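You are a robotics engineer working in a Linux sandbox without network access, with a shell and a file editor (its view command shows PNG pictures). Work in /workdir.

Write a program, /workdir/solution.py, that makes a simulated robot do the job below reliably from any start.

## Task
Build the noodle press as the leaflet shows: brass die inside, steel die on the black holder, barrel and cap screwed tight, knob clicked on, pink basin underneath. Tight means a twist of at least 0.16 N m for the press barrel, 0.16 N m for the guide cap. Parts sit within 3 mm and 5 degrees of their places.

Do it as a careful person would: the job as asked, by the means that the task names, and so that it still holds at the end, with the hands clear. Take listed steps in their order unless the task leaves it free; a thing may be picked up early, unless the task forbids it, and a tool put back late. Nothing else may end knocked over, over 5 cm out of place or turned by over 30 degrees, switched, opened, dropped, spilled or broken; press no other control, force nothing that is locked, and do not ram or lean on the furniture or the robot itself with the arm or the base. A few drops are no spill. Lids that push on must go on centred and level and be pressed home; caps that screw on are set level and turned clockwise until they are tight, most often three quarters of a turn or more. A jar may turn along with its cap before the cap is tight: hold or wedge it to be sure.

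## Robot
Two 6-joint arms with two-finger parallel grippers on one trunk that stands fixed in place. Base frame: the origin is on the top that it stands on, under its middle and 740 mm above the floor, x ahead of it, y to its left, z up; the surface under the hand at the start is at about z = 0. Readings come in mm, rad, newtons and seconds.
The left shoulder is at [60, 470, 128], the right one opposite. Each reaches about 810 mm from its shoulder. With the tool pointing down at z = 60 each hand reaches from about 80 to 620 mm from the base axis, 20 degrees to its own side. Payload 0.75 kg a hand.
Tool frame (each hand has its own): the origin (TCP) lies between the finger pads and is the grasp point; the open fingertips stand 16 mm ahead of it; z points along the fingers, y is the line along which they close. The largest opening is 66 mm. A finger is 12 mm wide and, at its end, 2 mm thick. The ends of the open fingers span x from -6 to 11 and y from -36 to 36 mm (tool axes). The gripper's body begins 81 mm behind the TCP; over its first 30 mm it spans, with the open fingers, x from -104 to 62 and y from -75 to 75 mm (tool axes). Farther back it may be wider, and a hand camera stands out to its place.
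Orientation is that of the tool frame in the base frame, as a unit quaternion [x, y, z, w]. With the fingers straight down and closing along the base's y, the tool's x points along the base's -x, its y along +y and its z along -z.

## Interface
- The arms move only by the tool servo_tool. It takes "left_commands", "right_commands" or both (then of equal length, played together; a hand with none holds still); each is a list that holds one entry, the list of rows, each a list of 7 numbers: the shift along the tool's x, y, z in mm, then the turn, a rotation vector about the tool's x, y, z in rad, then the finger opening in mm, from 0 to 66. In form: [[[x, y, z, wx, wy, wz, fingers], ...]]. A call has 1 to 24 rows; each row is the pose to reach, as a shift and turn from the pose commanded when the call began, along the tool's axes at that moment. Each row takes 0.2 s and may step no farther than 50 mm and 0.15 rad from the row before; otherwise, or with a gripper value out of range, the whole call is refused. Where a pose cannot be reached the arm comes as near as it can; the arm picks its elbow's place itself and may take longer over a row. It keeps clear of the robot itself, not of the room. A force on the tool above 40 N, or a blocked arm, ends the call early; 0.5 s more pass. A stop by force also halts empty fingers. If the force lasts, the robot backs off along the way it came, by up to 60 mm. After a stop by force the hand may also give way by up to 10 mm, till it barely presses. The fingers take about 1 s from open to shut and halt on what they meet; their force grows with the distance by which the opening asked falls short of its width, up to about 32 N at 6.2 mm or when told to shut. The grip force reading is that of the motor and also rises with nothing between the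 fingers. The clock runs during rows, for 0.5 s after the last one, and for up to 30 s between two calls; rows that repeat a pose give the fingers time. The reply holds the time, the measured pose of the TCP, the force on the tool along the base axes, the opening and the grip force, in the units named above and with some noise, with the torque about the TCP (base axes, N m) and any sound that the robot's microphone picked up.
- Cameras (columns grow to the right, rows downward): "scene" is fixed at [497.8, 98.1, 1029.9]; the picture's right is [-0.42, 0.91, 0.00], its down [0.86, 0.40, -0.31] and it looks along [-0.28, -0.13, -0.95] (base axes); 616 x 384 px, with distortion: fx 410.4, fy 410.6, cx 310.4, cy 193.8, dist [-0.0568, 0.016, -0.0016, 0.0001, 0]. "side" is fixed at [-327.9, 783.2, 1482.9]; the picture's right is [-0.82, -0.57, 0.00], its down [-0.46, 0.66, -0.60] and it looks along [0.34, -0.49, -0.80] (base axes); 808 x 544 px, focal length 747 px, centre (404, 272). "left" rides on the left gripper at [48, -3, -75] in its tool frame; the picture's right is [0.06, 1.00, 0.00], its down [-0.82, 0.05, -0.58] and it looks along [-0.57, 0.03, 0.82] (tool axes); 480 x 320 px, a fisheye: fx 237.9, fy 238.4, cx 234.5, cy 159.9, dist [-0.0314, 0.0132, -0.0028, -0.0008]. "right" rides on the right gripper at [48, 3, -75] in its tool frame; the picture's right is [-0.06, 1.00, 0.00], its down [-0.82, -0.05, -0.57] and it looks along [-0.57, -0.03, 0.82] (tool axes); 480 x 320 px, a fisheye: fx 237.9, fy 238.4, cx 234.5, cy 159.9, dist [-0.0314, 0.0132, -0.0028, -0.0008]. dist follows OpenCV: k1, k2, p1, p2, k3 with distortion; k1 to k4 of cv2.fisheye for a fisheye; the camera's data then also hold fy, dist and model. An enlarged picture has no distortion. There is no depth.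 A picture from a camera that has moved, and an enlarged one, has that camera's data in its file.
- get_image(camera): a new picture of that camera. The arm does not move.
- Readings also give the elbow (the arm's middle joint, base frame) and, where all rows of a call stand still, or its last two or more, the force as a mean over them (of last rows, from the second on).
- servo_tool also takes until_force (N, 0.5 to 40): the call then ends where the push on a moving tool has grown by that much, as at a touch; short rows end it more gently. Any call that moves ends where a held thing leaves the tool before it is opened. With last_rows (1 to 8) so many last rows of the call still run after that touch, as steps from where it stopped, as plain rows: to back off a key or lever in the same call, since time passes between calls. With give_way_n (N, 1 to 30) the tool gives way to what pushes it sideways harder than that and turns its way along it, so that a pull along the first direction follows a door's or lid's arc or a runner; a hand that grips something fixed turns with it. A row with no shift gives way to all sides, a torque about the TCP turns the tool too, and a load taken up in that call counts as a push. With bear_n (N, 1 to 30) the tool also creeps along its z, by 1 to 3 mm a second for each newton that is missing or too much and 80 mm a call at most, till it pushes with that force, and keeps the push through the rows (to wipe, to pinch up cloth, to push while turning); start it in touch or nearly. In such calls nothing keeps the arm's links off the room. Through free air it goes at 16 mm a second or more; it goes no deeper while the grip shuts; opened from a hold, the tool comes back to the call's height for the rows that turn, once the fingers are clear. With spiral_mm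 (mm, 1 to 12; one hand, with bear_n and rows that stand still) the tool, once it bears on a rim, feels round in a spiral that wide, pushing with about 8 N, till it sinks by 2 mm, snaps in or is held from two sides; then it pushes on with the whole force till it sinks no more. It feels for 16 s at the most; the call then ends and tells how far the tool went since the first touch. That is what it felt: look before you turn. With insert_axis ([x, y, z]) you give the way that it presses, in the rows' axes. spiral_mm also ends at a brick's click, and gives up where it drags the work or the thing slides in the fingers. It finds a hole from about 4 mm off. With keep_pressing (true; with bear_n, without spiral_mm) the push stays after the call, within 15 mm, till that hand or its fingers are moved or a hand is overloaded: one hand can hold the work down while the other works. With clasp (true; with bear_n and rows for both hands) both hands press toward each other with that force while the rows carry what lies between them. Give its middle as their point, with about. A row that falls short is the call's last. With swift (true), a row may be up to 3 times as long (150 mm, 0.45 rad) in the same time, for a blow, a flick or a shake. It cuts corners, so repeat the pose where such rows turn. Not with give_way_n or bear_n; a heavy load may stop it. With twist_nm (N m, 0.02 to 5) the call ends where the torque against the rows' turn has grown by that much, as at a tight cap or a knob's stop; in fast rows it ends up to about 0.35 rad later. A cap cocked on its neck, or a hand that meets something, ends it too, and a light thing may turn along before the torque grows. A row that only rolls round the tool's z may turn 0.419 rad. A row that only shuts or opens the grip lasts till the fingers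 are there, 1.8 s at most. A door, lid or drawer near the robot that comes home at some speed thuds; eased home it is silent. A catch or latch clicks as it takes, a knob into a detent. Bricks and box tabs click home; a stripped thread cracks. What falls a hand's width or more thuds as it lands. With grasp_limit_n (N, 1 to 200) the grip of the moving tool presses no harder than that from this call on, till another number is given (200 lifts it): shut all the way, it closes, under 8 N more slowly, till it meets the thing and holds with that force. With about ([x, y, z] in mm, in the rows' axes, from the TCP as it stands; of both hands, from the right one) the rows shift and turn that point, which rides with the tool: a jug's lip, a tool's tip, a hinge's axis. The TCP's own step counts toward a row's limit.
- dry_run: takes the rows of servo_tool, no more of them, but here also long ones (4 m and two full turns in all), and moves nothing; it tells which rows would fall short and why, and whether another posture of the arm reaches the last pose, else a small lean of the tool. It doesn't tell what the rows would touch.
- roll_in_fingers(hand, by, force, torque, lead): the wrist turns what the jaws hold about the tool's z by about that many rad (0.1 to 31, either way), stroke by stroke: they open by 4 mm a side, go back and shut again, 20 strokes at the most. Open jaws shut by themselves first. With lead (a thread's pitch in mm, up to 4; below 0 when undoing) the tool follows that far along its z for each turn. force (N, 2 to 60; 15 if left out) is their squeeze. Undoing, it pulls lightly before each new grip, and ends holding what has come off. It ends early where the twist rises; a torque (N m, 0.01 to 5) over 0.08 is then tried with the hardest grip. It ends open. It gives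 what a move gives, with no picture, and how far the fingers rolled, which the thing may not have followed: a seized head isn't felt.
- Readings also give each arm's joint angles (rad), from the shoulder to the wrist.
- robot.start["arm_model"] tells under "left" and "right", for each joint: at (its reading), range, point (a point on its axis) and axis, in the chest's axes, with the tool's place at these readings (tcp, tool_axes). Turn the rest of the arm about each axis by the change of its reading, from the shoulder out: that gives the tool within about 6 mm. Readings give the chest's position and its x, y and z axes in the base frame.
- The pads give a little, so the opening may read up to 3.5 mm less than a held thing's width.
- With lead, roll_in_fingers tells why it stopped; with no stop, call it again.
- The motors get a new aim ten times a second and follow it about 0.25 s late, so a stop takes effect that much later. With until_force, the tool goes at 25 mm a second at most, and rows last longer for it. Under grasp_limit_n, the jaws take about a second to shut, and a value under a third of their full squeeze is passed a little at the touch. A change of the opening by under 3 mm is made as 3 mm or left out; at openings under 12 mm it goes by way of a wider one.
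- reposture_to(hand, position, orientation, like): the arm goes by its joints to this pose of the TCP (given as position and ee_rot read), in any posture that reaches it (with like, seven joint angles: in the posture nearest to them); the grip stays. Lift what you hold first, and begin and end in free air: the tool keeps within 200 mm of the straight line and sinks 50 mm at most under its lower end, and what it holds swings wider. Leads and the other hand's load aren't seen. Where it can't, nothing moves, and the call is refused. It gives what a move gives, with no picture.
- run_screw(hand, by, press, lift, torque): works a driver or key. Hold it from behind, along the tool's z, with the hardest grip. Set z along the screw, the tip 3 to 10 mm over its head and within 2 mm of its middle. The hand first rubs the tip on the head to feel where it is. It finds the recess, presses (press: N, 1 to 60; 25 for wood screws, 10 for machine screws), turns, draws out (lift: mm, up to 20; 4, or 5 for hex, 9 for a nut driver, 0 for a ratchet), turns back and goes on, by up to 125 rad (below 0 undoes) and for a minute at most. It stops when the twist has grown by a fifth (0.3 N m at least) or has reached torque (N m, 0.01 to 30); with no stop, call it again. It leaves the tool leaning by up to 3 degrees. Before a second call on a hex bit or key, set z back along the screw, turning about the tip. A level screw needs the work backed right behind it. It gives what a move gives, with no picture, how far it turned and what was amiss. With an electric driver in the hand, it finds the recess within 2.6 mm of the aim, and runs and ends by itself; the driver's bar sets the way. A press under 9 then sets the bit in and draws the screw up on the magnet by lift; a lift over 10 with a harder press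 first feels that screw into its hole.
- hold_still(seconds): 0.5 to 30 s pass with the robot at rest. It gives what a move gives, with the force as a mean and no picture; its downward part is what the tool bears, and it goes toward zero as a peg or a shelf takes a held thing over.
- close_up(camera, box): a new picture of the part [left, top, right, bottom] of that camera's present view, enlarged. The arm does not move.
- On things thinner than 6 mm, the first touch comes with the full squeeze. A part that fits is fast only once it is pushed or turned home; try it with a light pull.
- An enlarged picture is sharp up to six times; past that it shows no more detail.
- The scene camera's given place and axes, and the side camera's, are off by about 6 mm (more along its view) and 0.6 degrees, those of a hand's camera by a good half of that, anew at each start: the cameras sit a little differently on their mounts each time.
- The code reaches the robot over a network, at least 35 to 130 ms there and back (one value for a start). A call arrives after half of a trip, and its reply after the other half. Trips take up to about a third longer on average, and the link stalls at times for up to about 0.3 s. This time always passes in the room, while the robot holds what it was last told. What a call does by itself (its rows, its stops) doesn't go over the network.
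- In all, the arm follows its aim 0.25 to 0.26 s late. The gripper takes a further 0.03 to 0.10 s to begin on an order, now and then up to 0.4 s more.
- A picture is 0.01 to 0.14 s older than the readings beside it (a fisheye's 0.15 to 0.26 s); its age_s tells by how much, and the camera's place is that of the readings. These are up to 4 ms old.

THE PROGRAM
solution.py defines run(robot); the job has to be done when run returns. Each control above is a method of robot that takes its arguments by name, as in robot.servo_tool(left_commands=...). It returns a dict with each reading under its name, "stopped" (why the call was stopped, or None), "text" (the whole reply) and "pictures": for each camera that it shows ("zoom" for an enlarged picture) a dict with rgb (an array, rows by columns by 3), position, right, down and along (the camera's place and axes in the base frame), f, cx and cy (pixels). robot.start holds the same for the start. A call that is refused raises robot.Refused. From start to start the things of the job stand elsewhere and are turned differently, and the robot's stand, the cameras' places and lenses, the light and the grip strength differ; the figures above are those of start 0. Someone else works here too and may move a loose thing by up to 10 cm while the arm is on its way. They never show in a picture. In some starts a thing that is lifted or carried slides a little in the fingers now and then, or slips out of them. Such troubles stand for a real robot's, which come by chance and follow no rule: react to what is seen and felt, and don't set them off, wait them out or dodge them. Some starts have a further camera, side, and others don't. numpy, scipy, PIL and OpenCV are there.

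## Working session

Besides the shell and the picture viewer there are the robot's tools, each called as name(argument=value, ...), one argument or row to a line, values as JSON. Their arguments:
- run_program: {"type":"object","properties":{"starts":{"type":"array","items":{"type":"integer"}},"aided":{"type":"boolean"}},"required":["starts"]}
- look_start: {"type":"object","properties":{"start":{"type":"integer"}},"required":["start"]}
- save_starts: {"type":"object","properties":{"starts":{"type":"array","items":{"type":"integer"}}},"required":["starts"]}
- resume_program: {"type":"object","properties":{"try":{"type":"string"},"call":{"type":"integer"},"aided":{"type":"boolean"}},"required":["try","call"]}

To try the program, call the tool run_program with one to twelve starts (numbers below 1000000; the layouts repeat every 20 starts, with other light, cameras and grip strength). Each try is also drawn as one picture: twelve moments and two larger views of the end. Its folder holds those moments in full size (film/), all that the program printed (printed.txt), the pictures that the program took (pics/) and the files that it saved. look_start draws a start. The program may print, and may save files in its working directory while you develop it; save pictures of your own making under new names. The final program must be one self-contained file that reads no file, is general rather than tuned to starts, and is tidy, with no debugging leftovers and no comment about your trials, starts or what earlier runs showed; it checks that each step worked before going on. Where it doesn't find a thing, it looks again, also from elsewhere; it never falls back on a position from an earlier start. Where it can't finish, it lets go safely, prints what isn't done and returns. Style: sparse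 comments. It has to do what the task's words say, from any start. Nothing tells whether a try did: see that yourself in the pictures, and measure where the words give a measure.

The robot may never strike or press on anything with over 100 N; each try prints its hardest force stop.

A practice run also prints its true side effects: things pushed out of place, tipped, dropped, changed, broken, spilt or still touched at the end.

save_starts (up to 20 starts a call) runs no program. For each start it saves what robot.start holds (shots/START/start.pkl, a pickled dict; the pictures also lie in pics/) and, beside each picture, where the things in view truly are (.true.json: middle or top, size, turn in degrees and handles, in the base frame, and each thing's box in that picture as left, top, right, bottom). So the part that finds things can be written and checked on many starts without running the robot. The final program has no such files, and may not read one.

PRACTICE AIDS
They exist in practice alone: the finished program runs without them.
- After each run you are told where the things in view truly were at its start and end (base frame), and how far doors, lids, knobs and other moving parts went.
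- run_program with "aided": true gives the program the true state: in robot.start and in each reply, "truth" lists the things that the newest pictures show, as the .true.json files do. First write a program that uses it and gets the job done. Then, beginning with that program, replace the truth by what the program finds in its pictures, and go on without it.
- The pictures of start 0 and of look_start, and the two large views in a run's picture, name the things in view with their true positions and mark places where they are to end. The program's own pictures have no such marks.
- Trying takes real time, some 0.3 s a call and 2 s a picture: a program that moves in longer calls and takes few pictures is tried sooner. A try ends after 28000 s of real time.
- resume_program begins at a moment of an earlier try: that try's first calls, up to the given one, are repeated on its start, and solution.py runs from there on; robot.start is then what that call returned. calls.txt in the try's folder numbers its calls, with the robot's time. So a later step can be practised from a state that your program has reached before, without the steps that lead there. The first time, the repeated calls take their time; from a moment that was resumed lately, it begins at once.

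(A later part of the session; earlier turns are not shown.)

```bash
cd /workdir && wc -l src/*.py dev/*.py && cat dev/build.sh && ls runs | tail -20
```

```text
   133 src/a_geom.py
   295 src/b_view.py
    85 src/c_models.py
   183 src/c_parts.py
   347 src/d_arm.py
   212 src/e_bench.py
   428 src/f_job.py
    22 dev/c1.py
    15 dev/calls.py
  1685 dev/core.py
    19 dev/d1.py
    23 dev/d2.py
    11 dev/d3.py
    24 dev/e1.py
    30 dev/e2.py
    20 dev/e3.py
    33 dev/e4.py
    17 dev/e5.py
    55 dev/e6.py
    16 dev/e7.py
    57 dev/e8.py
    20 dev/f1.py
    45 dev/f2.py
    14 dev/g1.py
    13 dev/g2.py
    16 dev/g3.py
    17 dev/g4.py
    20 dev/h1.py
    45 dev/h2.py
    46 dev/hooks.py
     9 dev/kin.py
     7 dev/l1.py
    16 dev/l2.py
    48 dev/lib0.py
     6 dev/m0.py
    10 dev/m1.py
    13 dev/m2.py
    37 dev/m3.py
    38 dev/m4.py
    14 dev/m5.py
    12 dev/mont.py
     7 dev/ov.py
    32 dev/p1.py
     5 dev/prof.py
    41 dev/r1.py
    10 dev/r2.py
    21 dev/rec.py
    12 dev/s1.py
    90 dev/stand.py
     9 dev/t1.py
    10 dev/t2.py
     6 dev/t3.py
    13 dev/t4.py
    48 dev/util.py
    33 dev/vis0.py
    12 dev/x1.py
    27 dev/x2.py
    26 dev/x3.py
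     9 dev/x4.py
    16 dev/x5.py
    22 dev/x6.py
  4605 total
#!/bin/sh
# build.sh [extra dev files]: concatenates src into solution.py, with the dev hooks
cd /workdir; (cat src/*.py; echo; echo "def note(*a, **k): pass") > dev/core.py; cat src/*.py "$@" dev/hooks.py > solution.py
027_start41
027_start42
027_start43
027_start44
027_start45
027_start46
027_start47
027_start48
027_start49
027_start50
028_start44
028_start45
028_start46
028_start47
028_start48
028_start49
029_start42
029_start50
030_start42
031_start42
```

```bash
cd /workdir && cat src/f_job.py
```

```text
# ---------------------------------------------------------------- handling

def backed(T, d):
    return T @ frame(-d * Z)


def spun(T, angles):
    """A pose at each of some turns about its own z."""
    return T @ np.array([frame(R=rot(a * Z)) for a in angles])


def yaws(T, step=10):
    """A turned part's pose at each turn about its axis, from the one with its y level."""
    start = np.arctan2(T[2, 1], T[2, 0]) if abs(T[2, 2]) < 0.9 else -np.arctan2(T[1, 0], T[0, 0])
    return spun(T, start + np.arange(0, 360, step) * DEG)


class Handling(Bench):
    """Taking parts up and putting them down."""

    def rate(self, arm, part, stages, width, spare=1.0, without=()):
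        """The cost of each choice of tool poses, one for each stage, that the arm passes in turn."""
        q = np.stack([arm.joints_for(tools) for tools in stages], 1)
        room = arm.room(q).min(1) - 9 * (np.ptp(q, axis=1).max(1) > 1.2)
        cost = 4 * np.maximum(0, 0.3 - room) + 0.15 * np.abs(q[:, 0, 3]) + 0.1 * np.abs(q[:, 0, 5])
        cost[(room < 0.04 * spare - 0.04) | (backed(stages[0], 100)[:, 2, 3] < 45)] = np.inf
        ok = np.isfinite(cost)
        if ok.any():
            balls = hand_balls(width)
            fixed, loose = (arm.clearances(q[ok], solids, balls).min(1) for solids in (self.fixtures(part), self.loose(part, *without)))
            tips = np.r_[np.clip(balls[:, 2] + 40, 0, 50) / 3, np.zeros(8)]
            crowding = 0.1 * np.maximum(0, 20 - np.minimum(fixed + tips, loose).min(1))
            cost[ok] += np.where(np.minimum(fixed, loose - 1.5).min(1) > 2.5 * spare, crowding, np.inf)
        return cost

    def rate_grasps(self, arm, part, tools, **options):
        stages = [tools, backed(tools, 30), backed(tools, 60), backed(tools, 85), shifted(tools, 50 * Z)]
        return self.rate(arm, part, stages, part.opening, **options)

    def takes(self, arm, part, T, G, **options):
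        """The tool's best pose for a grasp on a part that rests at T, and its cost."""
        tools = yaws(T) @ G
        cost = self.rate_grasps(arm, part, tools, **options)
        return tools[cost.argmin()], cost.min()

    def measure(self, arm, part, view, T, spread, reach, axes=np.eye(3)):
        zoom, others = arm.zoom(view, carry(T, part.middle), part.size + reach), self.screens(view, part)
        seen = part.locate(zoom, T, spread, reach, others, axes)
        note("measure", part.name, seen.share, carry(seen.pose, part.middle) - carry(T, part.middle), swing(T[:3, 2], seen.pose[:3, 2]) / DEG, show=(zoom, part, seen.pose, others))
        return seen

    def lose(self, part, T):
        part.pose, part.last, part.mounted = None, carry(T, part.middle), False
        raise Trouble(f"the {part.name} is not where it should be")

    def review(self, arm, view, part):
        """Looks whether the loose things round a part are where they were."""
        for other in self.parts:
            if other is not part and other.pose is not None and not other.mounted and gap(other.pose, part.pose)[0] < 170:
                exposed = other.exposed(view, other.pose, self.screens(view, other))
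                if exposed > 0.6:
                    seen = self.measure(arm, other, view, other.pose, [15, 15, 2, 0.02, 0.02, 0.15], 20)
                    if seen.share > 0.55:
                        other.pose = self.grounded(other, other.rested(seen.pose))
                    elif exposed > 0.95 and seen.share < 0.35:
                        self.lose(other, other.pose)

    def pick(self, arm, part, G):
        tool, T = self.takes(arm, part, part.pose, G)[0], part.pose
        top = carry(T, part.balls()[:, :3])[:, 2].max()
        over = np.clip((top + 8 - carry(tool, 16 * Z)[2]) / max(-tool[2, 2], 0.1), 20, 55)
        self.park(self.other(arm))
        arm.opening = part.opening
        arm.go(arm.joints_for(backed(tool, over + 35)), self.solids(arm))
        for reach in (16, 6, 4):
            view = arm.look()
            seen = self.measure(arm, part, view, T, [reach, reach, 4, 0.02, 0.02, 0.15], reach)
            if seen.share < 0.5:
                self.lose(part, T)
            T = part.rested(seen.pose)
            part.pose = self.grounded(part, T)
            tool = min(yaws(T, 2) @ G, key=lambda U: gap(U, tool)[1])
            if reach == 16:
                self.review(arm, view, part)
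                if np.isinf(self.rate_grasps(arm, part, (part.pose @ inv(T) @ tool)[None], spare=0)[0]):
                    raise Trouble(f"the way to the {part.name} is too tight")
                arm.move(backed(tool, over))
            elif reach == 6:
                arm.move(tool)
        arm.settle(tool, part.pad, 1.5, 1.5, 5)
        holding = inv(arm.pose) @ T
        arm.grip(0)
        note("gripped", arm.width, arm.reply[arm.side + "_finger_force"], carry(holding, part.hold * Z) - carry(inv(G), part.hold * Z))
        if not part.fills(arm.width):
            arm.grip(part.opening)
            self.lose(part, T)
        holding[1, 3] -= (holding @ G)[1, 3]
        arm.held, arm.holding, part.pose, part.mounted = part, holding, None, False
        arm.move(shifted(arm.pose, 50 * Z))
        self.check_hold(arm, arm.look())

    def check_hold(self, arm, view):
        """Measures how the part sits in the fingers."""
        part, fits = arm.held, []
        for spread, reach in (([3, 2, 3, 0.03, 0.08, 0.03], 4), ([10, 2, 10, 0.05, 0.3, 0.05], 15)):
            fits.append(self.measure(arm, part, view, view.tool @ arm.holding, spread, reach, view.tool[:3, :3]))
            if fits[-1].share > 0.62:
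                break
        if best_fit(fits).share < 0.5:
            raise Trouble(f"the {part.name} is not seen in the fingers")
        arm.holding = inv(view.tool) @ best_fit(fits).pose

    def release(self, arm):
        part = arm.held
        arm.follow([arm.joints])
        part.pose, arm.held = arm.pose @ arm.holding, None
        arm.grip(min(66, part.across + 14))
        arm.move(backed(arm.pose, 30))

    def free_places(self, part):
        """A few places with room all round: on either side, and within reach of both arms."""
        P = table_grid((100, 460), (-380, 381), 10, 20).reshape(-1, 3)
        room = distance([*self.fixtures(part)[1:], *self.loose(part), self.model.keep_free(self.stand)], P) - part.size
        places = []
        for wish in ((240, -260), (240, 260), (130, 0), (330, -300), (330, 300), (160, -200), (160, 200)):
            score = np.minimum(room, 60) - 0.15 * np.linalg.norm(P[:, :2] - wish, axis=1) - 999 * (room < 20)
            if score.max() > -500 and all(np.linalg.norm(P[score.argmax()] - place) > 50 for place in places):
                places.append(P[score.argmax()])
        return places

    def rests(self, part):
        """Poses in which a part may be put down, upright ones first."""
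        return [part.resting(place, degrees, yaw * DEG) for degrees in sorted(part.tilts) if degrees < 180
                for place in self.free_places(part) for yaw in range(0, 360 if degrees else 1, 45)]

    def put_down(self, arm, rests):
        part = arm.held
        for T in rests:
            tool, cost = self.takes(arm, part, T, inv(arm.holding), spare=0)
            if np.isfinite(cost):
                break
        else:
            raise Trouble(f"no place to put the {part.name} down")
        self.park(self.other(arm))
        arm.go(arm.joints_for(shifted(tool, 50 * Z)), self.solids(arm))
        arm.move(shifted(tool, 8 * Z))
        arm.bear(2, 10)
        self.release(arm)
        part.pose = self.grounded(part, part.pose)


# ---------------------------------------------------------------- the job

class Job(Handling):

    def mounts(self, arm, part, G, **options):
        """The tool's best pose at a part's seat, the way to it, and its cost."""
        tools, choices = yaws(self.stand @ frame(part.seat)) @ G, [(None, None, np.inf)]
        for way in part.ways_in():
            steps = np.vstack([np.linspace(a, b, 3)[:2] for a, b in zip(way, way[1:])])
            if distance(self.loose(part), carry(self.stand, part.seat + part.balls()[:, :3] + steps[:, None])).min() > 8:
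                cost = self.rate(arm, part, [tools, backed(tools, 25), *(shifted(tools, step) for step in steps)], part.across + 12, **options)
                choices.append((tools[cost.argmin()], way, cost.min()))
        return min(choices, key=lambda choice: choice[2])

    def holds(self, part, without=()):
        """The arms and grasps with which a part can be set on its seat, the best first."""
        rated = [(dislike + self.mounts(arm, part, G)[2], arm, G) for G, dislike in part.grasps() for arm in self.arms]
        return sorted((hold for hold in rated if np.isfinite(hold[0])), key=lambda hold: hold[0])

    def best_hold(self, part, T, holds, **options):
        least, best = np.inf, None
        for cost, arm, G in holds:
            if cost < least:
                cost += self.takes(arm, part, T, G, **options)[1]
                if cost < least:
                    least, best = cost, (arm, G)
        return best

    def shift(self, part, rests):
        """Moves a part to the first of some resting poses that one grasp can bring it to."""
        holds = sorted(((dislike + self.takes(arm, part, part.pose, G)[1], arm, G) for G, dislike in part.grasps() for arm in self.arms), key=lambda hold: hold[0])
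        holds = [hold for hold in holds if np.isfinite(hold[0])]
        for T in rests if holds else ():
            hold = self.best_hold(part, T, holds)
            if hold:
                note("SHIFT", part.name, hold[0].side, T[:3, 3], tilt(T) / DEG)
                self.pick(hold[0], part, hold[1])
                self.put_down(hold[0], [T, *self.rests(part)])
                return True
        return False

    def fetch(self, part):
        """Takes a part up in a way that can set it on; moves it or its neighbours first if need be."""
        for _ in range(5):
            holds = self.holds(part)
            hold = self.best_hold(part, part.pose, holds)
            if hold:
                note("PLAN", part.name, hold[0].side, 180 - tilt(hold[1]) / DEG, len(holds))
                self.pick(hold[0], part, hold[1])
                return hold[0]
            handy = (T for T in self.rests(part) if self.best_hold(part, T, holds[:12]))
            righter = (T for T in self.rests(part) if tilt(T) < tilt(part.pose) - 0.5)
            if self.shift(part, chain(handy, righter)):
                continue
            crowded = part.pose if holds else self.stand @ frame(part.seat)
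            neighbours = sorted((other for other in self.parts if other is not part and not other.mounted), key=lambda other: gap(other.pose, crowded)[0])
            if not any(self.shift(other, [T for T in self.rests(other) if gap(T, crowded)[0] > 170]) for other in neighbours[:3]):
                break
        raise Trouble(f"no way to bring the {part.name} to its place")

    # --- setting on

    def upright(self, arm, foot):
        """The tool's pose, with the least turn, that holds the part upright with its foot at a place."""
        T = arm.pose @ arm.holding
        return frame(foot, rot(swing(T[:3, 2], Z)) @ T[:3, :3]) @ inv(arm.holding)

    def align(self, arm, foot):
        """Brings the held part's foot to a place, till a picture shows it there."""
        for _ in range(4):
            self.check_hold(arm, self.sight(arm))
            note("off", arm.foot - foot, tilt(arm.pose @ arm.holding) / DEG)
            if np.hypot(*(arm.foot - foot)[:2]) < 1.1 and abs(arm.foot[2] - foot[2]) < 3.5 and tilt(arm.pose @ arm.holding) < 1.8 * DEG:
                break
            arm.settle(self.upright(arm, foot), arm.holding[:3, 3], 0.9, 3)

    def lower(self, arm, foot):
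        """Lowers the held part in short steps, and feels for the way where it is caught."""
        while arm.foot[2] > foot[2] + 4:
            start = arm.foot[2]
            arm.settle(self.upright(arm, np.r_[foot[:2], max(foot[2], start - 16)]), arm.holding[:3, 3], 1.8, 4, 2)
            if arm.foot[2] > start - 1:
                if arm.foot[2] < foot[2] + 7:
                    return
                arm.bear(6, 3, spiral_mm=4)
                note("FELT", start, arm.foot)
                if arm.foot[2] > start - 3:
                    raise Trouble(f"the {arm.held.name} is caught on its way down")

    def mount(self, arm, part):
        tool, way, cost = self.mounts(arm, part, inv(arm.holding), spare=0)
        if np.isinf(cost):
            raise Trouble(f"no way to set the {part.name} on")
        seat = carry(self.stand, part.seat)
        arm.go(arm.joints_for(shifted(tool, way[0])), self.solids(arm))
        self.check_hold(arm, self.sight(arm))
        for step in way[1:-1]:
            arm.move(self.upright(arm, seat + step))
        for gate in part.gates:
            self.lower(arm, seat + (gate + 5) * Z)
            self.align(arm, seat + (gate + 5) * Z)
        self.lower(arm, seat + 14 * Z)
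        arm.move(self.upright(arm, seat), 3)
        for options in ({}, {"spiral_mm": 4}):
            arm.bear(3, 5, **options)
            self.check_hold(arm, self.sight(arm))
            note("seated", arm.foot - seat, tilt(arm.pose @ arm.holding) / DEG, arm.reply[arm.side + "_wrist_force"])
            if arm.foot[2] < seat[2] + part.slack:
                return
        raise Trouble(f"the {part.name} doesn't go down on its seat")

    def inspect(self, arm, part):
        """Looks whether a part sits in its place."""
        seat = self.stand @ frame(part.seat)
        seen = self.measure(arm, part, self.sight(arm), part.pose, [4, 4, 3, 0.04, 0.04, 0.04], 7)
        if seen.share < 0.5:
            self.look_from_afar(arm, carry(seat, part.middle))
            seen = self.measure(arm, part, self.sight(arm), part.pose, [4, 4, 3, 0.04, 0.04, 0.04], 7)
        if seen.share < 0.5:
            self.lose(part, part.pose)
        off = carry(seen.pose, part.hold * Z) - carry(seat, part.hold * Z)
        note("inspect", part.name, off, tilt(seen.pose) / DEG)
        part.pose, part.mounted = part.rested(seen.pose), np.hypot(*off[:2]) < part.play and off[2] < part.slack and tilt(seen.pose) < 3.5 * DEG
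        if not part.mounted:
            raise Trouble(f"the {part.name} doesn't sit right")

    # --- fastening

    def plan_strokes(self, part):
        """The arm, grasp and range of turns about the neck that give long strokes with little lean."""
        choices, angles = [], -np.arange(0, 720, 10) * DEG
        for arm in self.arms:
            for lean in range(-40, 41, 5):
                G = part.grasp(lean, part.turning)
                tools = spun(self.stand @ frame(part.seat), angles[:36]) @ G
                good = np.tile(np.isfinite(self.rate(arm, part, [tools, shifted(tools, -6 * Z)], 66, spare=2)), 2)
                entry = np.tile(np.isfinite(self.rate(arm, part, [tools, backed(tools, 25)], 66)), 2)
                q = np.tile(arm.joints_for(tools), (2, 1))
                for first in np.flatnonzero(good[:36]):
                    last = first
                    while last < first + 24 and good[last + 1] and np.abs(q[last + 1] - q[last]).max() < 0.5:
                        last += 1
                    if last > first + 3 and entry[(first + last) // 2]:
                        cost = 12 / (last - first) + abs(lean) / 30 - 0.1 * arm.room(q[first:last + 1]).min()
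                        choices.append((cost, arm, G, angles[first], angles[last]))
        if not choices:
            raise Trouble(f"no way to turn the {part.name}")
        return min(choices, key=lambda choice: choice[0])[1:]

    def screw(self, part):
        arm, G, first, last = self.plan_strokes(part)
        note("strokes", arm.side, 180 - tilt(G) / DEG, first / DEG, last / DEG)
        middle = (first + last) / 2

        def tool(angle, sink=0.0):
            depth = min(part.turns * PITCH + sink, part.seat[2] - part.tight)
            return self.stand @ frame(part.seat - depth * Z, rot(angle * Z)) @ G

        def arc(a, b, lead=0.0):
            angles = np.linspace(a, b, int(abs(b - a) / 0.12) + 2)[1:]
            return arm.joints_for(np.array([tool(angle, lead * (a - angle) / (2 * np.pi)) for angle in angles]))

        def reached():
            return middle + wrap(rotvec(inv(self.stand) @ arm.pose @ inv(G))[2] - middle)

        self.park(self.other(arm))
        arm.opening = 66
        arm.go(arm.joints_for(backed(tool(middle), 25)), self.solids(arm))
        self.sight(arm)
        arm.move(tool(middle))
        tight = False
        while not tight and part.turns < 5:
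            arm.follow(arc(reached(), first))
            self.sight(arm)
            arm.settle(tool(first), part.pad, 1.3, 2, 4)
            arm.grip(0)
            if not part.fills(arm.width):
                arm.grip(66)
                self.lose(part, part.pose)
            stopped = arm.follow(arc(first, last, PITCH), rest=False, twist_nm=0.3)
            note("stroke", part.turns, arm.width, reached() / DEG, arm.twist, arm.reply[arm.side + "_wrist_force"], stopped)
            tight = bool(stopped) and self.tighten(arm, carry(arm.aim, inv(G)[:3, 3]))
            part.turns += (first - reached()) / (2 * np.pi)
            if not tight:
                arm.follow([arm.joints])
            arm.grip(66)
        arm.follow(arc(reached(), middle))
        arm.move(backed(arm.pose, 25))
        seen = self.measure(arm, part, self.sight(arm), self.stand @ frame(part.tight * Z), [1.5, 1.5, 4, 0.03, 0.03, 0.01], 6)
        note("screwed", tight, part.turns, seen.pose[2, 3] - part.tight, tilt(seen.pose) / DEG)
        part.pose = seen.pose
        if not tight or seen.pose[2, 3] > part.tight + 3.2:
            part.mounted, part.turns = seen.pose[2, 3] < part.tight + 3.2, 0
            raise Trouble(f"the {part.name} doesn't screw down")
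        part.pose, part.fast = self.stand @ frame(part.tight * Z), True
        self.model.fixed.append(part)

    def tighten(self, arm, axis):
        """Turns on in small steps till the twist is well over that asked for, with the wrist's friction."""
        for _ in range(10):
            arm.send([turned(arm.aim, -0.045 * Z, axis)] * 2)
            note("tighten", arm.twist)
            if arm.twist > 0.45:
                return True
        return False

    def press(self, arm, forces):
        """Pushes down till the knob is heard to snap on, or the hand slides."""
        start = arm.pose[2, 3]
        for force in forces:
            arm.bear(force, 10)
            note("press", force, arm.pose[2, 3] - start, arm.reply[arm.side + "_wrist_force"])
            if "heard" in arm.reply["text"] or arm.pose[2, 3] < start - 8:
                break
        return any(sound in arm.reply["text"] for sound in ("snap", "click"))

    # --- the whole

    def fit_part(self, part):
        if not part.mounted:
            arm = self.fetch(part)
            self.mount(arm, part)
            if isinstance(part, Knob):
                part.fast = self.press(arm, (14, 17, 20))
            self.release(arm)
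            self.inspect(arm, part)
        if part.tight and not part.fast:
            self.screw(part)

    def recover(self):
        """Draws the hands back, finds what is missing and puts down what is held."""
        for arm in self.arms:
            arm.follow([arm.joints])
            if arm.held:
                arm.follow(arm.paced([arm.joints, arm.raised(arm.joints, 10 + max(0, self.height_over(arm) - arm.foot[2]))]))
            elif arm.clearance(arm.joints, self.solids(arm)) < 20:
                arm.straight(backed(arm.pose, 45))
                arm.grip(66)
        if self.missing():
            self.find(*(arm.look() for arm in self.arms if not arm.parked))
        for arm in self.arms:
            if arm.held:
                self.put_down(arm, self.rests(arm.held))

    def height_over(self, arm):
        """The height at which a held part's foot is free of the press."""
        part = arm.held
        near = np.hypot(*(arm.foot - carry(self.stand, part.seat))[:2]) < 25
        return part.seat[2] + part.gates[0] if near else 0

    def complete(self, part):
        for attempt in range(8):
            try:
                if attempt:
                    self.recover()
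                return self.fit_part(part)
            except Trouble as trouble:
                note("TROUBLE", trouble); truth(NAMES[part.name]); print(len(DEV["robot"].log), trouble)
                reason = trouble
        raise reason


def run(robot):
    job = Job(robot)
    try:
        job.survey()
        job.find()
        for part in job.parts:
            job.complete(part)
            note("DONE", part.name); truth(NAMES[part.name])
    except (Trouble, robot.Refused) as trouble:
        print("Stopped:", trouble)
    job.park()
    undone = [part.name for part in job.parts if not part.done]
    print("Not done: " + ", ".join(undone) if undone else "The press is built.")
```

```bash
cd /workdir && cat src/a_geom.py src/b_view.py src/c_models.py
```

```text
"""Builds the rice noodle press: basin, two dies, barrel, plunger, cap and knob. Units: mm, rad, N."""
from itertools import chain
from typing import NamedTuple

import cv2
import numpy as np
from scipy.ndimage import gaussian_filter1d
from scipy.spatial.transform import Rotation

X, Y, Z = np.eye(3)
DEG = np.pi / 180


class Trouble(Exception):
    """A step did not go as planned."""


# ---------------------------------------------------------------- geometry

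def unit(v):
    return v / (np.linalg.norm(v, axis=-1, keepdims=True) + 1e-12)


def rot(v):
    return cv2.Rodrigues(np.asarray(v, float))[0]


def rotvec(R):
    return Rotation.from_matrix(R[:3, :3]).as_rotvec()


def frame(p=(0, 0, 0), R=np.eye(3)):
    T = np.eye(4)
    T[:3, :3], T[:3, 3] = R, p
    return T


def inv(T):
    return frame(-T[:3, :3].T @ T[:3, 3], T[:3, :3].T)


def carry(T, P):
    return np.asarray(P, float) @ T[:3, :3].T + T[:3, 3]


def shifted(T, d):
    return frame(d) @ T


def turned(T, w, about):
    R = rot(w)
    return frame(about - R @ about, R) @ T


def swing(a, b):
    """The shortest rotation vector from direction a to direction b."""
    n = np.cross(a, b)
    return unit(n) * np.arctan2(np.linalg.norm(n), np.dot(a, b))


def tilt(T):
    return np.arccos(np.clip(T[2, 2], -1, 1))


def wrap(a):
    return (a + np.pi) % (2 * np.pi) - np.pi


def heading(a):
    return np.array([np.cos(a), np.sin(a), 0])


# Solids are functions that give the signed distance of points.

def cylinder(T, r, z0, z1):
    Ti = inv(T)

    def distance(P):
        Q = carry(Ti, P)
        a = np.hypot(Q[..., 0], Q[..., 1]) - r
        b = np.maximum(z0 - Q[..., 2], Q[..., 2] - z1)
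        return np.hypot(np.maximum(a, 0), np.maximum(b, 0)) + np.minimum(np.maximum(a, b), 0)
    return distance


def turned_solid(T, profile):
    """A convex profile, (r, z) from top to bottom, turned about z."""
    Ti, profile = inv(T), np.array(profile, float)
    normals = unit(np.diff(profile, axis=0)[:, ::-1] * [-1, 1])
    offsets = (normals * profile[:-1]).sum(1)

    def distance(P):
        Q = carry(Ti, P)
        r, z = np.hypot(Q[..., 0], Q[..., 1]), Q[..., 2]
        return np.max([profile[-1, 1] - z, z - profile[0, 1], *(a * r + b * z - c for (a, b), c in zip(normals, offsets))], axis=0)
    return distance


def box(T, low, high):
    Ti, low, high = inv(T), np.array(low), np.array(high)

    def distance(P):
        Q = carry(Ti, P)
        d = np.moveaxis(np.maximum(low - Q, Q - high), -1, 0).copy()
        return np.sqrt((np.maximum(d, 0) ** 2).sum(0)) + np.minimum(d.max(0), 0)
    return distance


def convex(T, faces):
    """Faces are pairs of a point and an outward normal."""
    Ti = inv(T)
    N = unit(np.array([n for _, n in faces], float))
    D = (N * np.array([p for p, _ in faces])).sum(1)
    N, D = N @ Ti[:3, :3], D - N @ Ti[:3, 3]
    return lambda P: np.max([P @ n - d for n, d in zip(N, D)], axis=0)


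def distance(solids, P):
    d = np.full(np.shape(P)[:-1], 1e3)
    for solid in solids:
        d = np.minimum(d, solid(P))
    return d


def hidden(solids, P, eye, margin):
    if not len(P):
        return np.zeros(0, bool)
    middle, width = P.mean(0), np.linalg.norm(P - P.mean(0), axis=1).max() + 12
    ray = np.linspace(middle, eye, int(np.linalg.norm(eye - middle) / 20) + 2)
    solids = [solid for solid in solids if solid(ray).min() < width]
    way = eye - P
    steps = np.minimum(1.5 + 400 * np.linspace(0, 1, 56) ** 1.8, np.linalg.norm(way, axis=1, keepdims=True) - 15)
    return distance(solids, P[:, None] + unit(way)[:, None] * steps[..., None]).min(1) < margin
# ---------------------------------------------------------------- pictures

def camera_frame(pic):
    return frame(pic["position"], Rotation.from_matrix(np.array([pic["right"], pic["down"], pic["along"]]).T).as_matrix())


class View:
    """A picture with its camera's pose; a hand's picture also has the tool's pose and the fingers."""

    def __init__(self, pic, T=None, tool=None, fingers=()):
        self.pic, self.rgb, self.tool, self.fingers = pic, pic["rgb"], tool, list(fingers)
        self.T = camera_frame(pic) if T is None else T
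        self.size = np.array(self.rgb.shape[1::-1])
        log = np.log(self.rgb.astype(np.float32) + 12)
        self.tones = np.dstack([log.mean(2), log[..., 0] - log[..., 1], log[..., 1] - log[..., 2]])

    @property
    def eye(self):
        return self.T[:3, 3]

    def project(self, P):
        pic = self.pic
        x, y, z = np.moveaxis(carry(inv(self.T), P), -1, 0)
        if pic.get("model") == "fisheye":
            r = np.hypot(x, y) + 1e-9
            t = np.minimum(np.arctan2(r, z), 1.6)
            k = t * np.polyval([*pic["dist"][::-1], 1], t * t) / r
            x, y = x * k, y * k
        else:
            x, y = np.clip(x / np.maximum(z, 1), -9, 9), np.clip(y / np.maximum(z, 1), -9, 9)
            if pic.get("model") == "radial":
                k1, k2, p1, p2, k3 = pic["dist"]
                r2 = np.minimum(x * x + y * y, 2)
                k = np.polyval([k3, k2, k1, 1], r2)
                x, y = (x * k + 2 * p1 * x * y + p2 * (r2 + 2 * x * x),
                        y * k + 2 * p2 * x * y + p1 * (r2 + 2 * y * y))
        return np.stack([pic["f"] * x + pic["cx"], pic.get("fy", pic["f"]) * y + pic["cy"]], -1) - 0.5

    def inside(self, uv, border=3):
        (w, h), u, v = self.size / 2, uv[..., 0] + 0.5, uv[..., 1] + 0.5
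        ok = (np.abs(u - w) < w - border) & (np.abs(v - h) < h - border)
        return ok & (np.hypot(u - w, v - h) < 0.97 * w - border) if self.pic.get("model") == "fisheye" else ok

    def scale(self, P):
        """Pixels per mm at a point."""
        across = unit(np.cross(P - self.eye, self.T[:3, 1]))
        return float(np.linalg.norm(self.project(P + across) - self.project(P)))

    def sample(self, uv, image=None):
        uv = uv.astype(np.float32)
        image = self.tones if image is None else image
        return cv2.remap(image, uv[..., 0], uv[..., 1], cv2.INTER_LINEAR, borderMode=cv2.BORDER_REPLICATE)


def close_up(robot, camera, view, P, half):
    middle = np.clip(view.project(P), half, view.size - half)
    return robot.close_up(camera=camera, box=[*map(float, middle - half), *map(float, middle + half)])["pictures"]["zoom"]


class FixedCamera:
    def __init__(self, robot, name):
        self.robot, self.name, self.correction = robot, name, np.eye(4)

    def view(self, pic):
        view = View(pic, self.correction @ camera_frame(pic))
        view.camera = self
        return view

    def look(self):
        return self.view(self.robot.get_image(camera=self.name)["pictures"][self.name])

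    def zoom(self, view, P, radius):
        half = np.clip(radius * view.scale(P), view.size[1] / 12, view.size[1] / 2)
        return self.view(close_up(self.robot, self.name, view, P, half * view.size / view.size[1]))


# Colours as the red and warm tones by which they differ from the table's wood.
COLOURS = {"wood": (0, 0), "brass": (0.04, 0.42), "steel": (-0.17, -0.3), "walnut": (0.14, -0.08), "pink": (0.19, -0.3), "red": (0.62, -0.3)}


def table_grid(x, y, z, step):
    a, b = np.meshgrid(np.arange(*x, step), np.arange(*y, step), indexing="ij")
    return np.stack([a, b, np.full(a.shape, z)], -1).astype(float)


def colour_share(view, P, colour):
    """How much each of the points shows a colour."""
    uv = view.project(table_grid((-60, 560), (-560, 560), 0, 10))
    tones = view.sample(uv)[view.inside(uv)]
    if len(tones) < 20:
        return np.zeros(P.shape[:-1])
    tones = tones[tones[:, 2] > np.percentile(tones[:, 2], 80) - 0.15]
    uv = view.project(P)
    tones = view.sample(uv) - np.median(tones, axis=0)
    likely = {name: np.exp(-np.hypot((tones[..., 1] - red) / 0.03, (tones[..., 2] - warm) / 0.06)) for name, (red, warm) in COLOURS.items()}
    return likely[colour] / (sum(likely.values()) + 1e-30) * np.clip((tones[..., 0] + 1.3) / 0.4, 0, 1) * view.inside(uv)


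def peaks(score, least, apart, most):
    tops = np.argwhere((score == cv2.dilate(score, np.ones((2 * apart + 1,) * 2))) & (score > least))
    found = []
    for top in sorted(tops, key=lambda top: -score[tuple(top)]):
        if all(np.abs(top - other).max() > apart for other in found):
            found.append(tuple(top))
    return found[:most]


def blobs(view, colour, z, inner, outer, most=8, step=3):
    """Places at a height where a patch of a colour lies, wider than the inner and narrower than the outer radius."""
    P = table_grid((-150, 720), (-620, 660), z, step)
    r = np.hypot(*np.mgrid[-40:41, -40:41]) * step
    disc, rim = r <= inner, (r > outer) & (r < outer + 9)
    score = cv2.filter2D(colour_share(view, P, colour).astype(np.float32), -1, disc / disc.sum() - rim / rim.sum())
    return [P[i] for i in peaks(score, 0.22, int(outer / step * 0.7), most)]


# An edge model is an array of rows: point, tangent, outward direction, and the weights of the three
# tones (bright, red, warm) that are higher inside. With no weights any contrast counts.
ANY = np.zeros(3)
BRIGHT, RED, WARM = np.eye(3)


def edge_rows(P, tangent, out, tone):
    return np.hstack([P, *(np.broadcast_to(a, P.shape) for a in (tangent, out, tone))])


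def ring(centre, r, tone=ANY, n=60):
    a = (np.arange(n) + 0.5) * 2 * np.pi / n
    out = np.stack([np.cos(a), np.sin(a), 0 * a], 1)
    return edge_rows(np.asarray(centre) + r * out, np.cross(Z, out), out, tone)


def line(a, b, out, tone=ANY, step=6):
    a, b = np.array(a, float), np.array(b, float)
    n = max(1, int(np.linalg.norm(b - a) / step))
    return edge_rows(a + (np.arange(n)[:, None] + 0.5) / n * (b - a), unit(b - a), np.array(out, float), tone)


def facing(E, eye):
    return ((eye - E[:, :3]) * E[:, 6:9]).sum(1) > 0


def lathe(profile, eye, creases=(), tone=ANY, centre=(0, 0, 0), step=2.2):
    """The outline of a convex turned shape, (r, z) from top to bottom, and the listed creases."""
    eye = eye - centre
    profile = np.array(profile, float)
    d = np.diff(profile, axis=0)
    normals = np.vstack([[0, 1], unit(np.stack([-d[:, 1], d[:, 0]], 1)), [0, -1]])
    n = int(np.clip(2 * np.pi * profile[:, 0].max() / step, 16, 110))
    parts = []
    for i, (r, z) in enumerate(profile):
        E = ring((0, 0, z), r, tone, n)
        sight = eye - E[:, :3]
        sight = np.stack([(sight * E[:, 6:9]).sum(1), sight[:, 2]], 1)
        above, below = sight @ normals[i] > 0, sight @ normals[i + 1] > 0
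        mean = normals[i] + normals[i + 1]
        E[:, 6:9] = E[:, 6:9] * mean[0] + Z * mean[1]
        E[above & below, 9:] = 0
        parts.append(E[(above != below) | (above & below & (i in creases))])
    far, bearing = np.hypot(*eye[:2]) + 1e-6, np.arctan2(eye[1], eye[0])
    for (r0, z0), (r1, z1), (nr, nz) in zip(profile, profile[1:], normals[1:]):
        c = (r0 - nz / max(nr, 1e-6) * (eye[2] - z0)) / far
        if abs(c) < 1 and np.hypot(r1 - r0, z1 - z0) > step:
            for side in (1, -1):
                u = heading(bearing + side * np.arccos(c))
                parts.append(line(u * r0 + Z * z0, u * r1 + Z * z1, u * nr + Z * nz, tone, step))
    E = np.vstack(parts)
    E[:, :3] += centre
    return E


def image_edges(view, E, T):
    P = carry(T, E[:, :3])
    uv = view.project(P)
    along = unit(view.project(P + 0.2 * E[:, 3:6] @ T[:3, :3].T) - uv)
    normal = along[:, ::-1] * [1, -1]
    outward = ((view.project(P + 0.2 * E[:, 6:9] @ T[:3, :3].T) - uv) * normal).sum(1)
    return P, uv, along, normal * np.where(outward < 0, -1, 1)[:, None]


def contrast(drop, tone):
    return np.where(tone.any(-1), np.einsum("...k,...k", drop, tone), np.sqrt(np.einsum("...k,...k", drop, drop)))


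def seek_edges(view, E, T, reach):
    """For each model point the four best edges along its normal: their offsets and strengths."""
    P, uv, along, normal = image_edges(view, E, T)
    s = np.arange(-reach - 3, reach + 3.01, 0.5)
    grid = uv[:, None] + s[:, None] * normal[:, None]
    tones = sum(view.sample(grid + k * along[:, None]) for k in (-2, -1, 0, 1, 2)) / 5
    score = contrast(-2 * gaussian_filter1d(tones, 1.8, axis=1, order=1), E[:, None, 9:])
    a, b, c = score[:, :-2], score[:, 1:-1], score[:, 2:]
    s = s[1:-1]
    peak = (b >= a) & (b > c) & (b > 0.012) & (np.abs(s) <= reach)
    k = np.arange(len(E))[:, None], np.argsort(-b * peak * np.exp(-(s / reach) ** 2), axis=1)[:, :4]
    offset = s[k[1]] + 0.25 * (a[k] - c[k]) / np.minimum(a[k] - 2 * b[k] + c[k], -1e-9)
    strength = peak[k] * np.tanh(b[k] / 0.04)
    strength *= (b[k] / (b[k].max(1, keepdims=True) + 1e-9)).clip(0, 1) ** 0.3
    return P, uv, normal, np.where(peak[k], offset, 0), strength


def visible_edges(view, model, T, others):
    eye = carry(inv(T), view.eye)
    E = model.edges(eye)
    P = carry(T, E[:, :3])
    foreshortened = np.linalg.norm(np.cross(unit(E[:, :3] - eye), E[:, 3:6]), axis=1) < np.arange(len(E)) * 0.618 % 1
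    keep = view.inside(view.project(P)) & ~foreshortened
    keep[keep] = ~hidden(model.solids(T), P[keep], view.eye, -0.7)
    keep[keep] = ~hidden([*others, *view.fingers], P[keep], view.eye, 0.8)
    return E[keep]


def slide(view, model, T, others, reach):
    """Shifts a model across the line of sight, by up to reach mm, to where its edges match best."""
    E = visible_edges(view, model, T, others)
    if len(E) < 12:
        return T, 0.0
    E = E[::len(E) // 120 + 1]
    P, uv, _, normal = image_edges(view, E, T)
    middle = P.mean(0)
    pixels = reach * view.scale(middle)
    step = max(1.0, pixels / 16)
    soft = cv2.GaussianBlur(view.tones, (0, 0), 0.8 * step)
    a = np.arange(-pixels, pixels + 0.01, step)
    shifts = np.stack(np.meshgrid(a, a), -1).reshape(-1, 2)
    at = uv + shifts[:, None]
    drop = view.sample(at - step * normal, soft) - view.sample(at + step * normal, soft)
    score = (np.tanh(contrast(drop, E[:, 9:]) / 0.2) * view.inside(at)).mean(1)
    best = (score - 0.03 * (shifts ** 2).sum(1) / pixels ** 2).argmax()
    sight = unit(middle - view.eye)
    across = unit(np.cross(view.T[:3, 1], sight))
    plane = np.array([across, np.cross(sight, across)])
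    J = view.project(middle + plane) - view.project(middle)
    return shifted(T, np.linalg.solve(J.T, shifts[best]) @ plane), float(score[best])


def consensus(J, offsets, strength, soft, off, spread, draws):
    """The small motion that the most edges agree on, from random draws of edges, and its information."""
    prior = np.diag(spread ** -2.0)
    J, offsets, n = J / soft[:, None], offsets / soft[:, None], np.arange(len(J))

    def gains(x, widen=1.0):
        return strength / (1 + ((offsets - (x @ J.T)[..., None]) / widen) ** 2) ** 2

    def merit(x):
        return gains(x).max(-1).sum(-1) - (((x + off) / spread) ** 2).sum(-1)

    starts = np.zeros((1, 6))
    if draws and strength.any():
        random = np.random.default_rng(0)
        chance = strength.max(1) * (((J @ np.linalg.inv(J.T @ J + prior)) * J).sum(1) + 3 / len(J))
        i = random.choice(len(J), (draws, 7), p=chance / chance.sum())
        k = (strength[i] * random.random((draws, 7, 4))).argmax(-1)
        Jt = np.swapaxes(J[i], 1, 2)
        x = np.linalg.solve(Jt @ J[i] + prior, Jt @ offsets[i, k][..., None] - (prior @ off)[:, None])[..., 0]
        starts = np.vstack([starts, x[np.argsort(-merit(x))[:8]]])
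    results = []
    for x in starts:
        for widen in (2, 1.4, 1, 1, 1):
            gain = gains(x, widen)
            k = gain.argmax(1)
            Jw = 0.25 * J.T * gain[n, k]
            x = np.linalg.solve(Jw @ J + prior, Jw @ offsets[n, k] - prior @ off)
        results.append((x, Jw @ J))
    return max(results, key=lambda result: merit(result[0]))


class Fit(NamedTuple):
    pose: np.ndarray
    share: float
    information: np.ndarray


def fit(views, model, T, spread, reaches, others=(), axes=np.eye(3), prior=None):
    """Fits a model's edges to pictures, seeking within each reach (mm) in turn. spread (mm, rad, along
    axes) tells how far it may lie from the prior. share is the part of the edges that match."""
    prior = T if prior is None else prior
    for reach in reaches:
        pivot, found = carry(T, model.middle), []
        for view in views:
            E = visible_edges(view, model, T, others)
            if len(E) >= 4:
                scale = view.scale(carry(T, E[:, :3].mean(0)))
                pixels = max(2.0, reach * scale)
                P, uv, normal, offsets, strength = seek_edges(view, E, T, pixels)
                G = np.stack([((view.project(P + 0.1 * e) - uv) * normal).sum(1) * 10 for e in np.eye(3)], 1)
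                found.append((np.hstack([G @ axes, np.cross(P - pivot, G) @ axes]), offsets, strength,
                              np.full(len(E), max(0.6, pixels / 5)), np.full(len(E), max(0.9, 0.3 * scale))))
        if sum(len(part[0]) for part in found) < 20:
            return Fit(T, 0.0, np.zeros((6, 6)))
        J, offsets, strength, soft, near = map(np.concatenate, zip(*found))
        off = np.r_[(pivot - carry(prior, model.middle)) @ axes, rotvec(T @ inv(prior)) @ axes]
        x, information = consensus(J, offsets, strength, soft, off, np.array(spread, float), 500 * (reach > 1.6))
        T = shifted(turned(T, axes @ x[3:], pivot), axes @ x[:3])
    return Fit(T, float((np.sqrt(strength) * (np.abs(offsets - (J @ x)[:, None]) < near[:, None])).max(1).mean()), information)
# ---------------------------------------------------------------- models

ORIGIN = np.eye(4)
NECK, HOLDER, PITCH = np.array([0, 0, 93.0]), np.array([35, -108, 18.0]), 2.0


class Stand:
    """The origin lies on the table, under the neck. Parts that are screwed tight count as its own."""
    middle = np.array([10, -20, 40.0])

    def __init__(self):
        self.fixed = []

    def edges(self, eye):
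        parts = []
        for (x0, x1, y0, y1), tone in (((-99.8, 119.7, -139.6, 84.8), -RED - WARM), ((-65, -45, -130, -70), BRIGHT)):
            for a, b, out in (((x0, y0), (x0, y1), -X), ((x1, y0), (x1, y1), X), ((x0, y0), (x1, y0), -Y), ((x0, y1), (x1, y1), Y)):
                E = line((*a, 4), (*b, 4), out, tone, 8)
                parts.append(E if tone is BRIGHT else E[~facing(E, eye)])
        disc = lathe([(36.7, 84), (36.7, 75.7)], eye, tone=RED, step=3.5)
        neck = ring((0, 0, 93), 20.9, -RED, 40)
        parts += [disc[disc[:, 0] < 24], neck[~facing(neck, eye)],
                  lathe([(20.7, 18), (20.7, 4)], eye, tone=-BRIGHT, centre=HOLDER * [1, 1, 0], step=4)]
        arm = [line((105.2, -33.5, 84), (105.2, 33.5, 84), X, RED)]
        for s in (1, -1):
            arm += [line((82, 33.5 * s, 84), (30, 22 * s, 84), (-0.2, s, 0), RED, 5), line((82, 33.5 * s, 84), (105, 33.5 * s, 84), s * Y, RED, 5)]
        for part in self.fixed:
            parts.append(part.edges(eye - part.tight * Z)[::2] + np.eye(12)[2] * part.tight)
        return np.vstack(parts + [E[~facing(E, eye)] for E in arm])

    def solids(self, T):
        return [box(T, (-100, -140, 0), (120, 85, 4)), box(T, (79, -34, 0), (105.3, 34, 84)),
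                convex(T, [((0, 0, 84), Z), ((0, 0, 75.7), -Z), ((0, 0, 0), -X), ((82, 0, 0), X),
                           ((30, 22, 0), (-0.223, 1, 0)), ((30, -22, 0), (-0.223, -1, 0))]),
                cylinder(T, 36.7, 75.7, 84), cylinder(T, 21, 84, 93), cylinder(T @ frame(HOLDER), 20.8, -14, 0),
                cylinder(T @ frame((42, 47.5, 0)), 4.5, 0, 19), cylinder(T @ frame((42, -47.5, 0)), 4.5, 0, 19),
                *(solid for part in self.fixed for solid in part.solids(T @ frame(part.tight * Z)))]

    def keep_free(self, T):
        """The room in which the basin is brought in."""
        return box(T, (-110, -150, 0), (130, 150, 200))


class Leaflet:
    """The origin lies on the table, under its middle. It faces -x and stands before a wall."""
    middle = np.array([-60, 0, 50.0])

    def edges(self, eye):
        return np.vstack([line((-94, -210, 1), (-94, 210, 1), -X, -WARM, 10),
                          *(line((-94, 210 * s, 2), (-10, 210 * s, 146), s * Y, -WARM, 6) for s in (1, -1))])

    def solids(self, T, half=214):
        return [convex(T, [((-99, 0, 0), (-265, 0, 152)), ((100, 0, 0), (265, 0, 30)), ((0, 0, 270), Z), ((0, half, 0), Y), ((0, -half, 0), -Y)]),
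                convex(frame(T[:3, 3]), [((100, 0, 0), -X)])]


class Fingers:
    """In the tool's frame."""
    middle = np.zeros(3)

    def __init__(self, width):
        self.half = width / 2

    def edges(self, eye):
        lines = (((0, 0, 16), (8, 0, 16), Z), ((-2.05, 0.26, 14), (-23.33, 6.2, -45), -X), ((8.86, 3, 14), (15.7, 17.9, -20), X))
        return np.vstack([line((a + self.half * Y) * [1, s, 1], (b + self.half * Y) * [1, s, 1], out, -BRIGHT, 1.2)
                          for a, b, out in lines for s in (1, -1)])

    def solids(self, T):
        return []

    def shape(self, T):
        return [box(T, (-110, -80, -150), (30, 80, -62)),
                *(convex(T, [((0, 0, 16.5), Z), ((0, 0, -85), -Z), ((-1.7, 0, 16), (-1, 0, 0.36)), ((10, 0, 16), (1, 0, 0.2)),
                             ((0, s * self.half, 16), (0, -s, -0.08)), ((0, s * (self.half + 2.5), 16), (0, s, 0.46))]) for s in (1, -1))]


def robot_solids():
    return [cylinder(ORIGIN, 48, -5, 115), cylinder(ORIGIN, 24, 0, 1000),
            *(cylinder(frame((60, y, 0)), r, -5, z) for y in (470, -470) for r, z in ((100, 20), (62, 165))),
            *(box(frame((60, y, 0)), (-185, -45, -5), (0, 45, 75)) for y in (470, -470))]


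def table(P):
    return P[..., 2]
```

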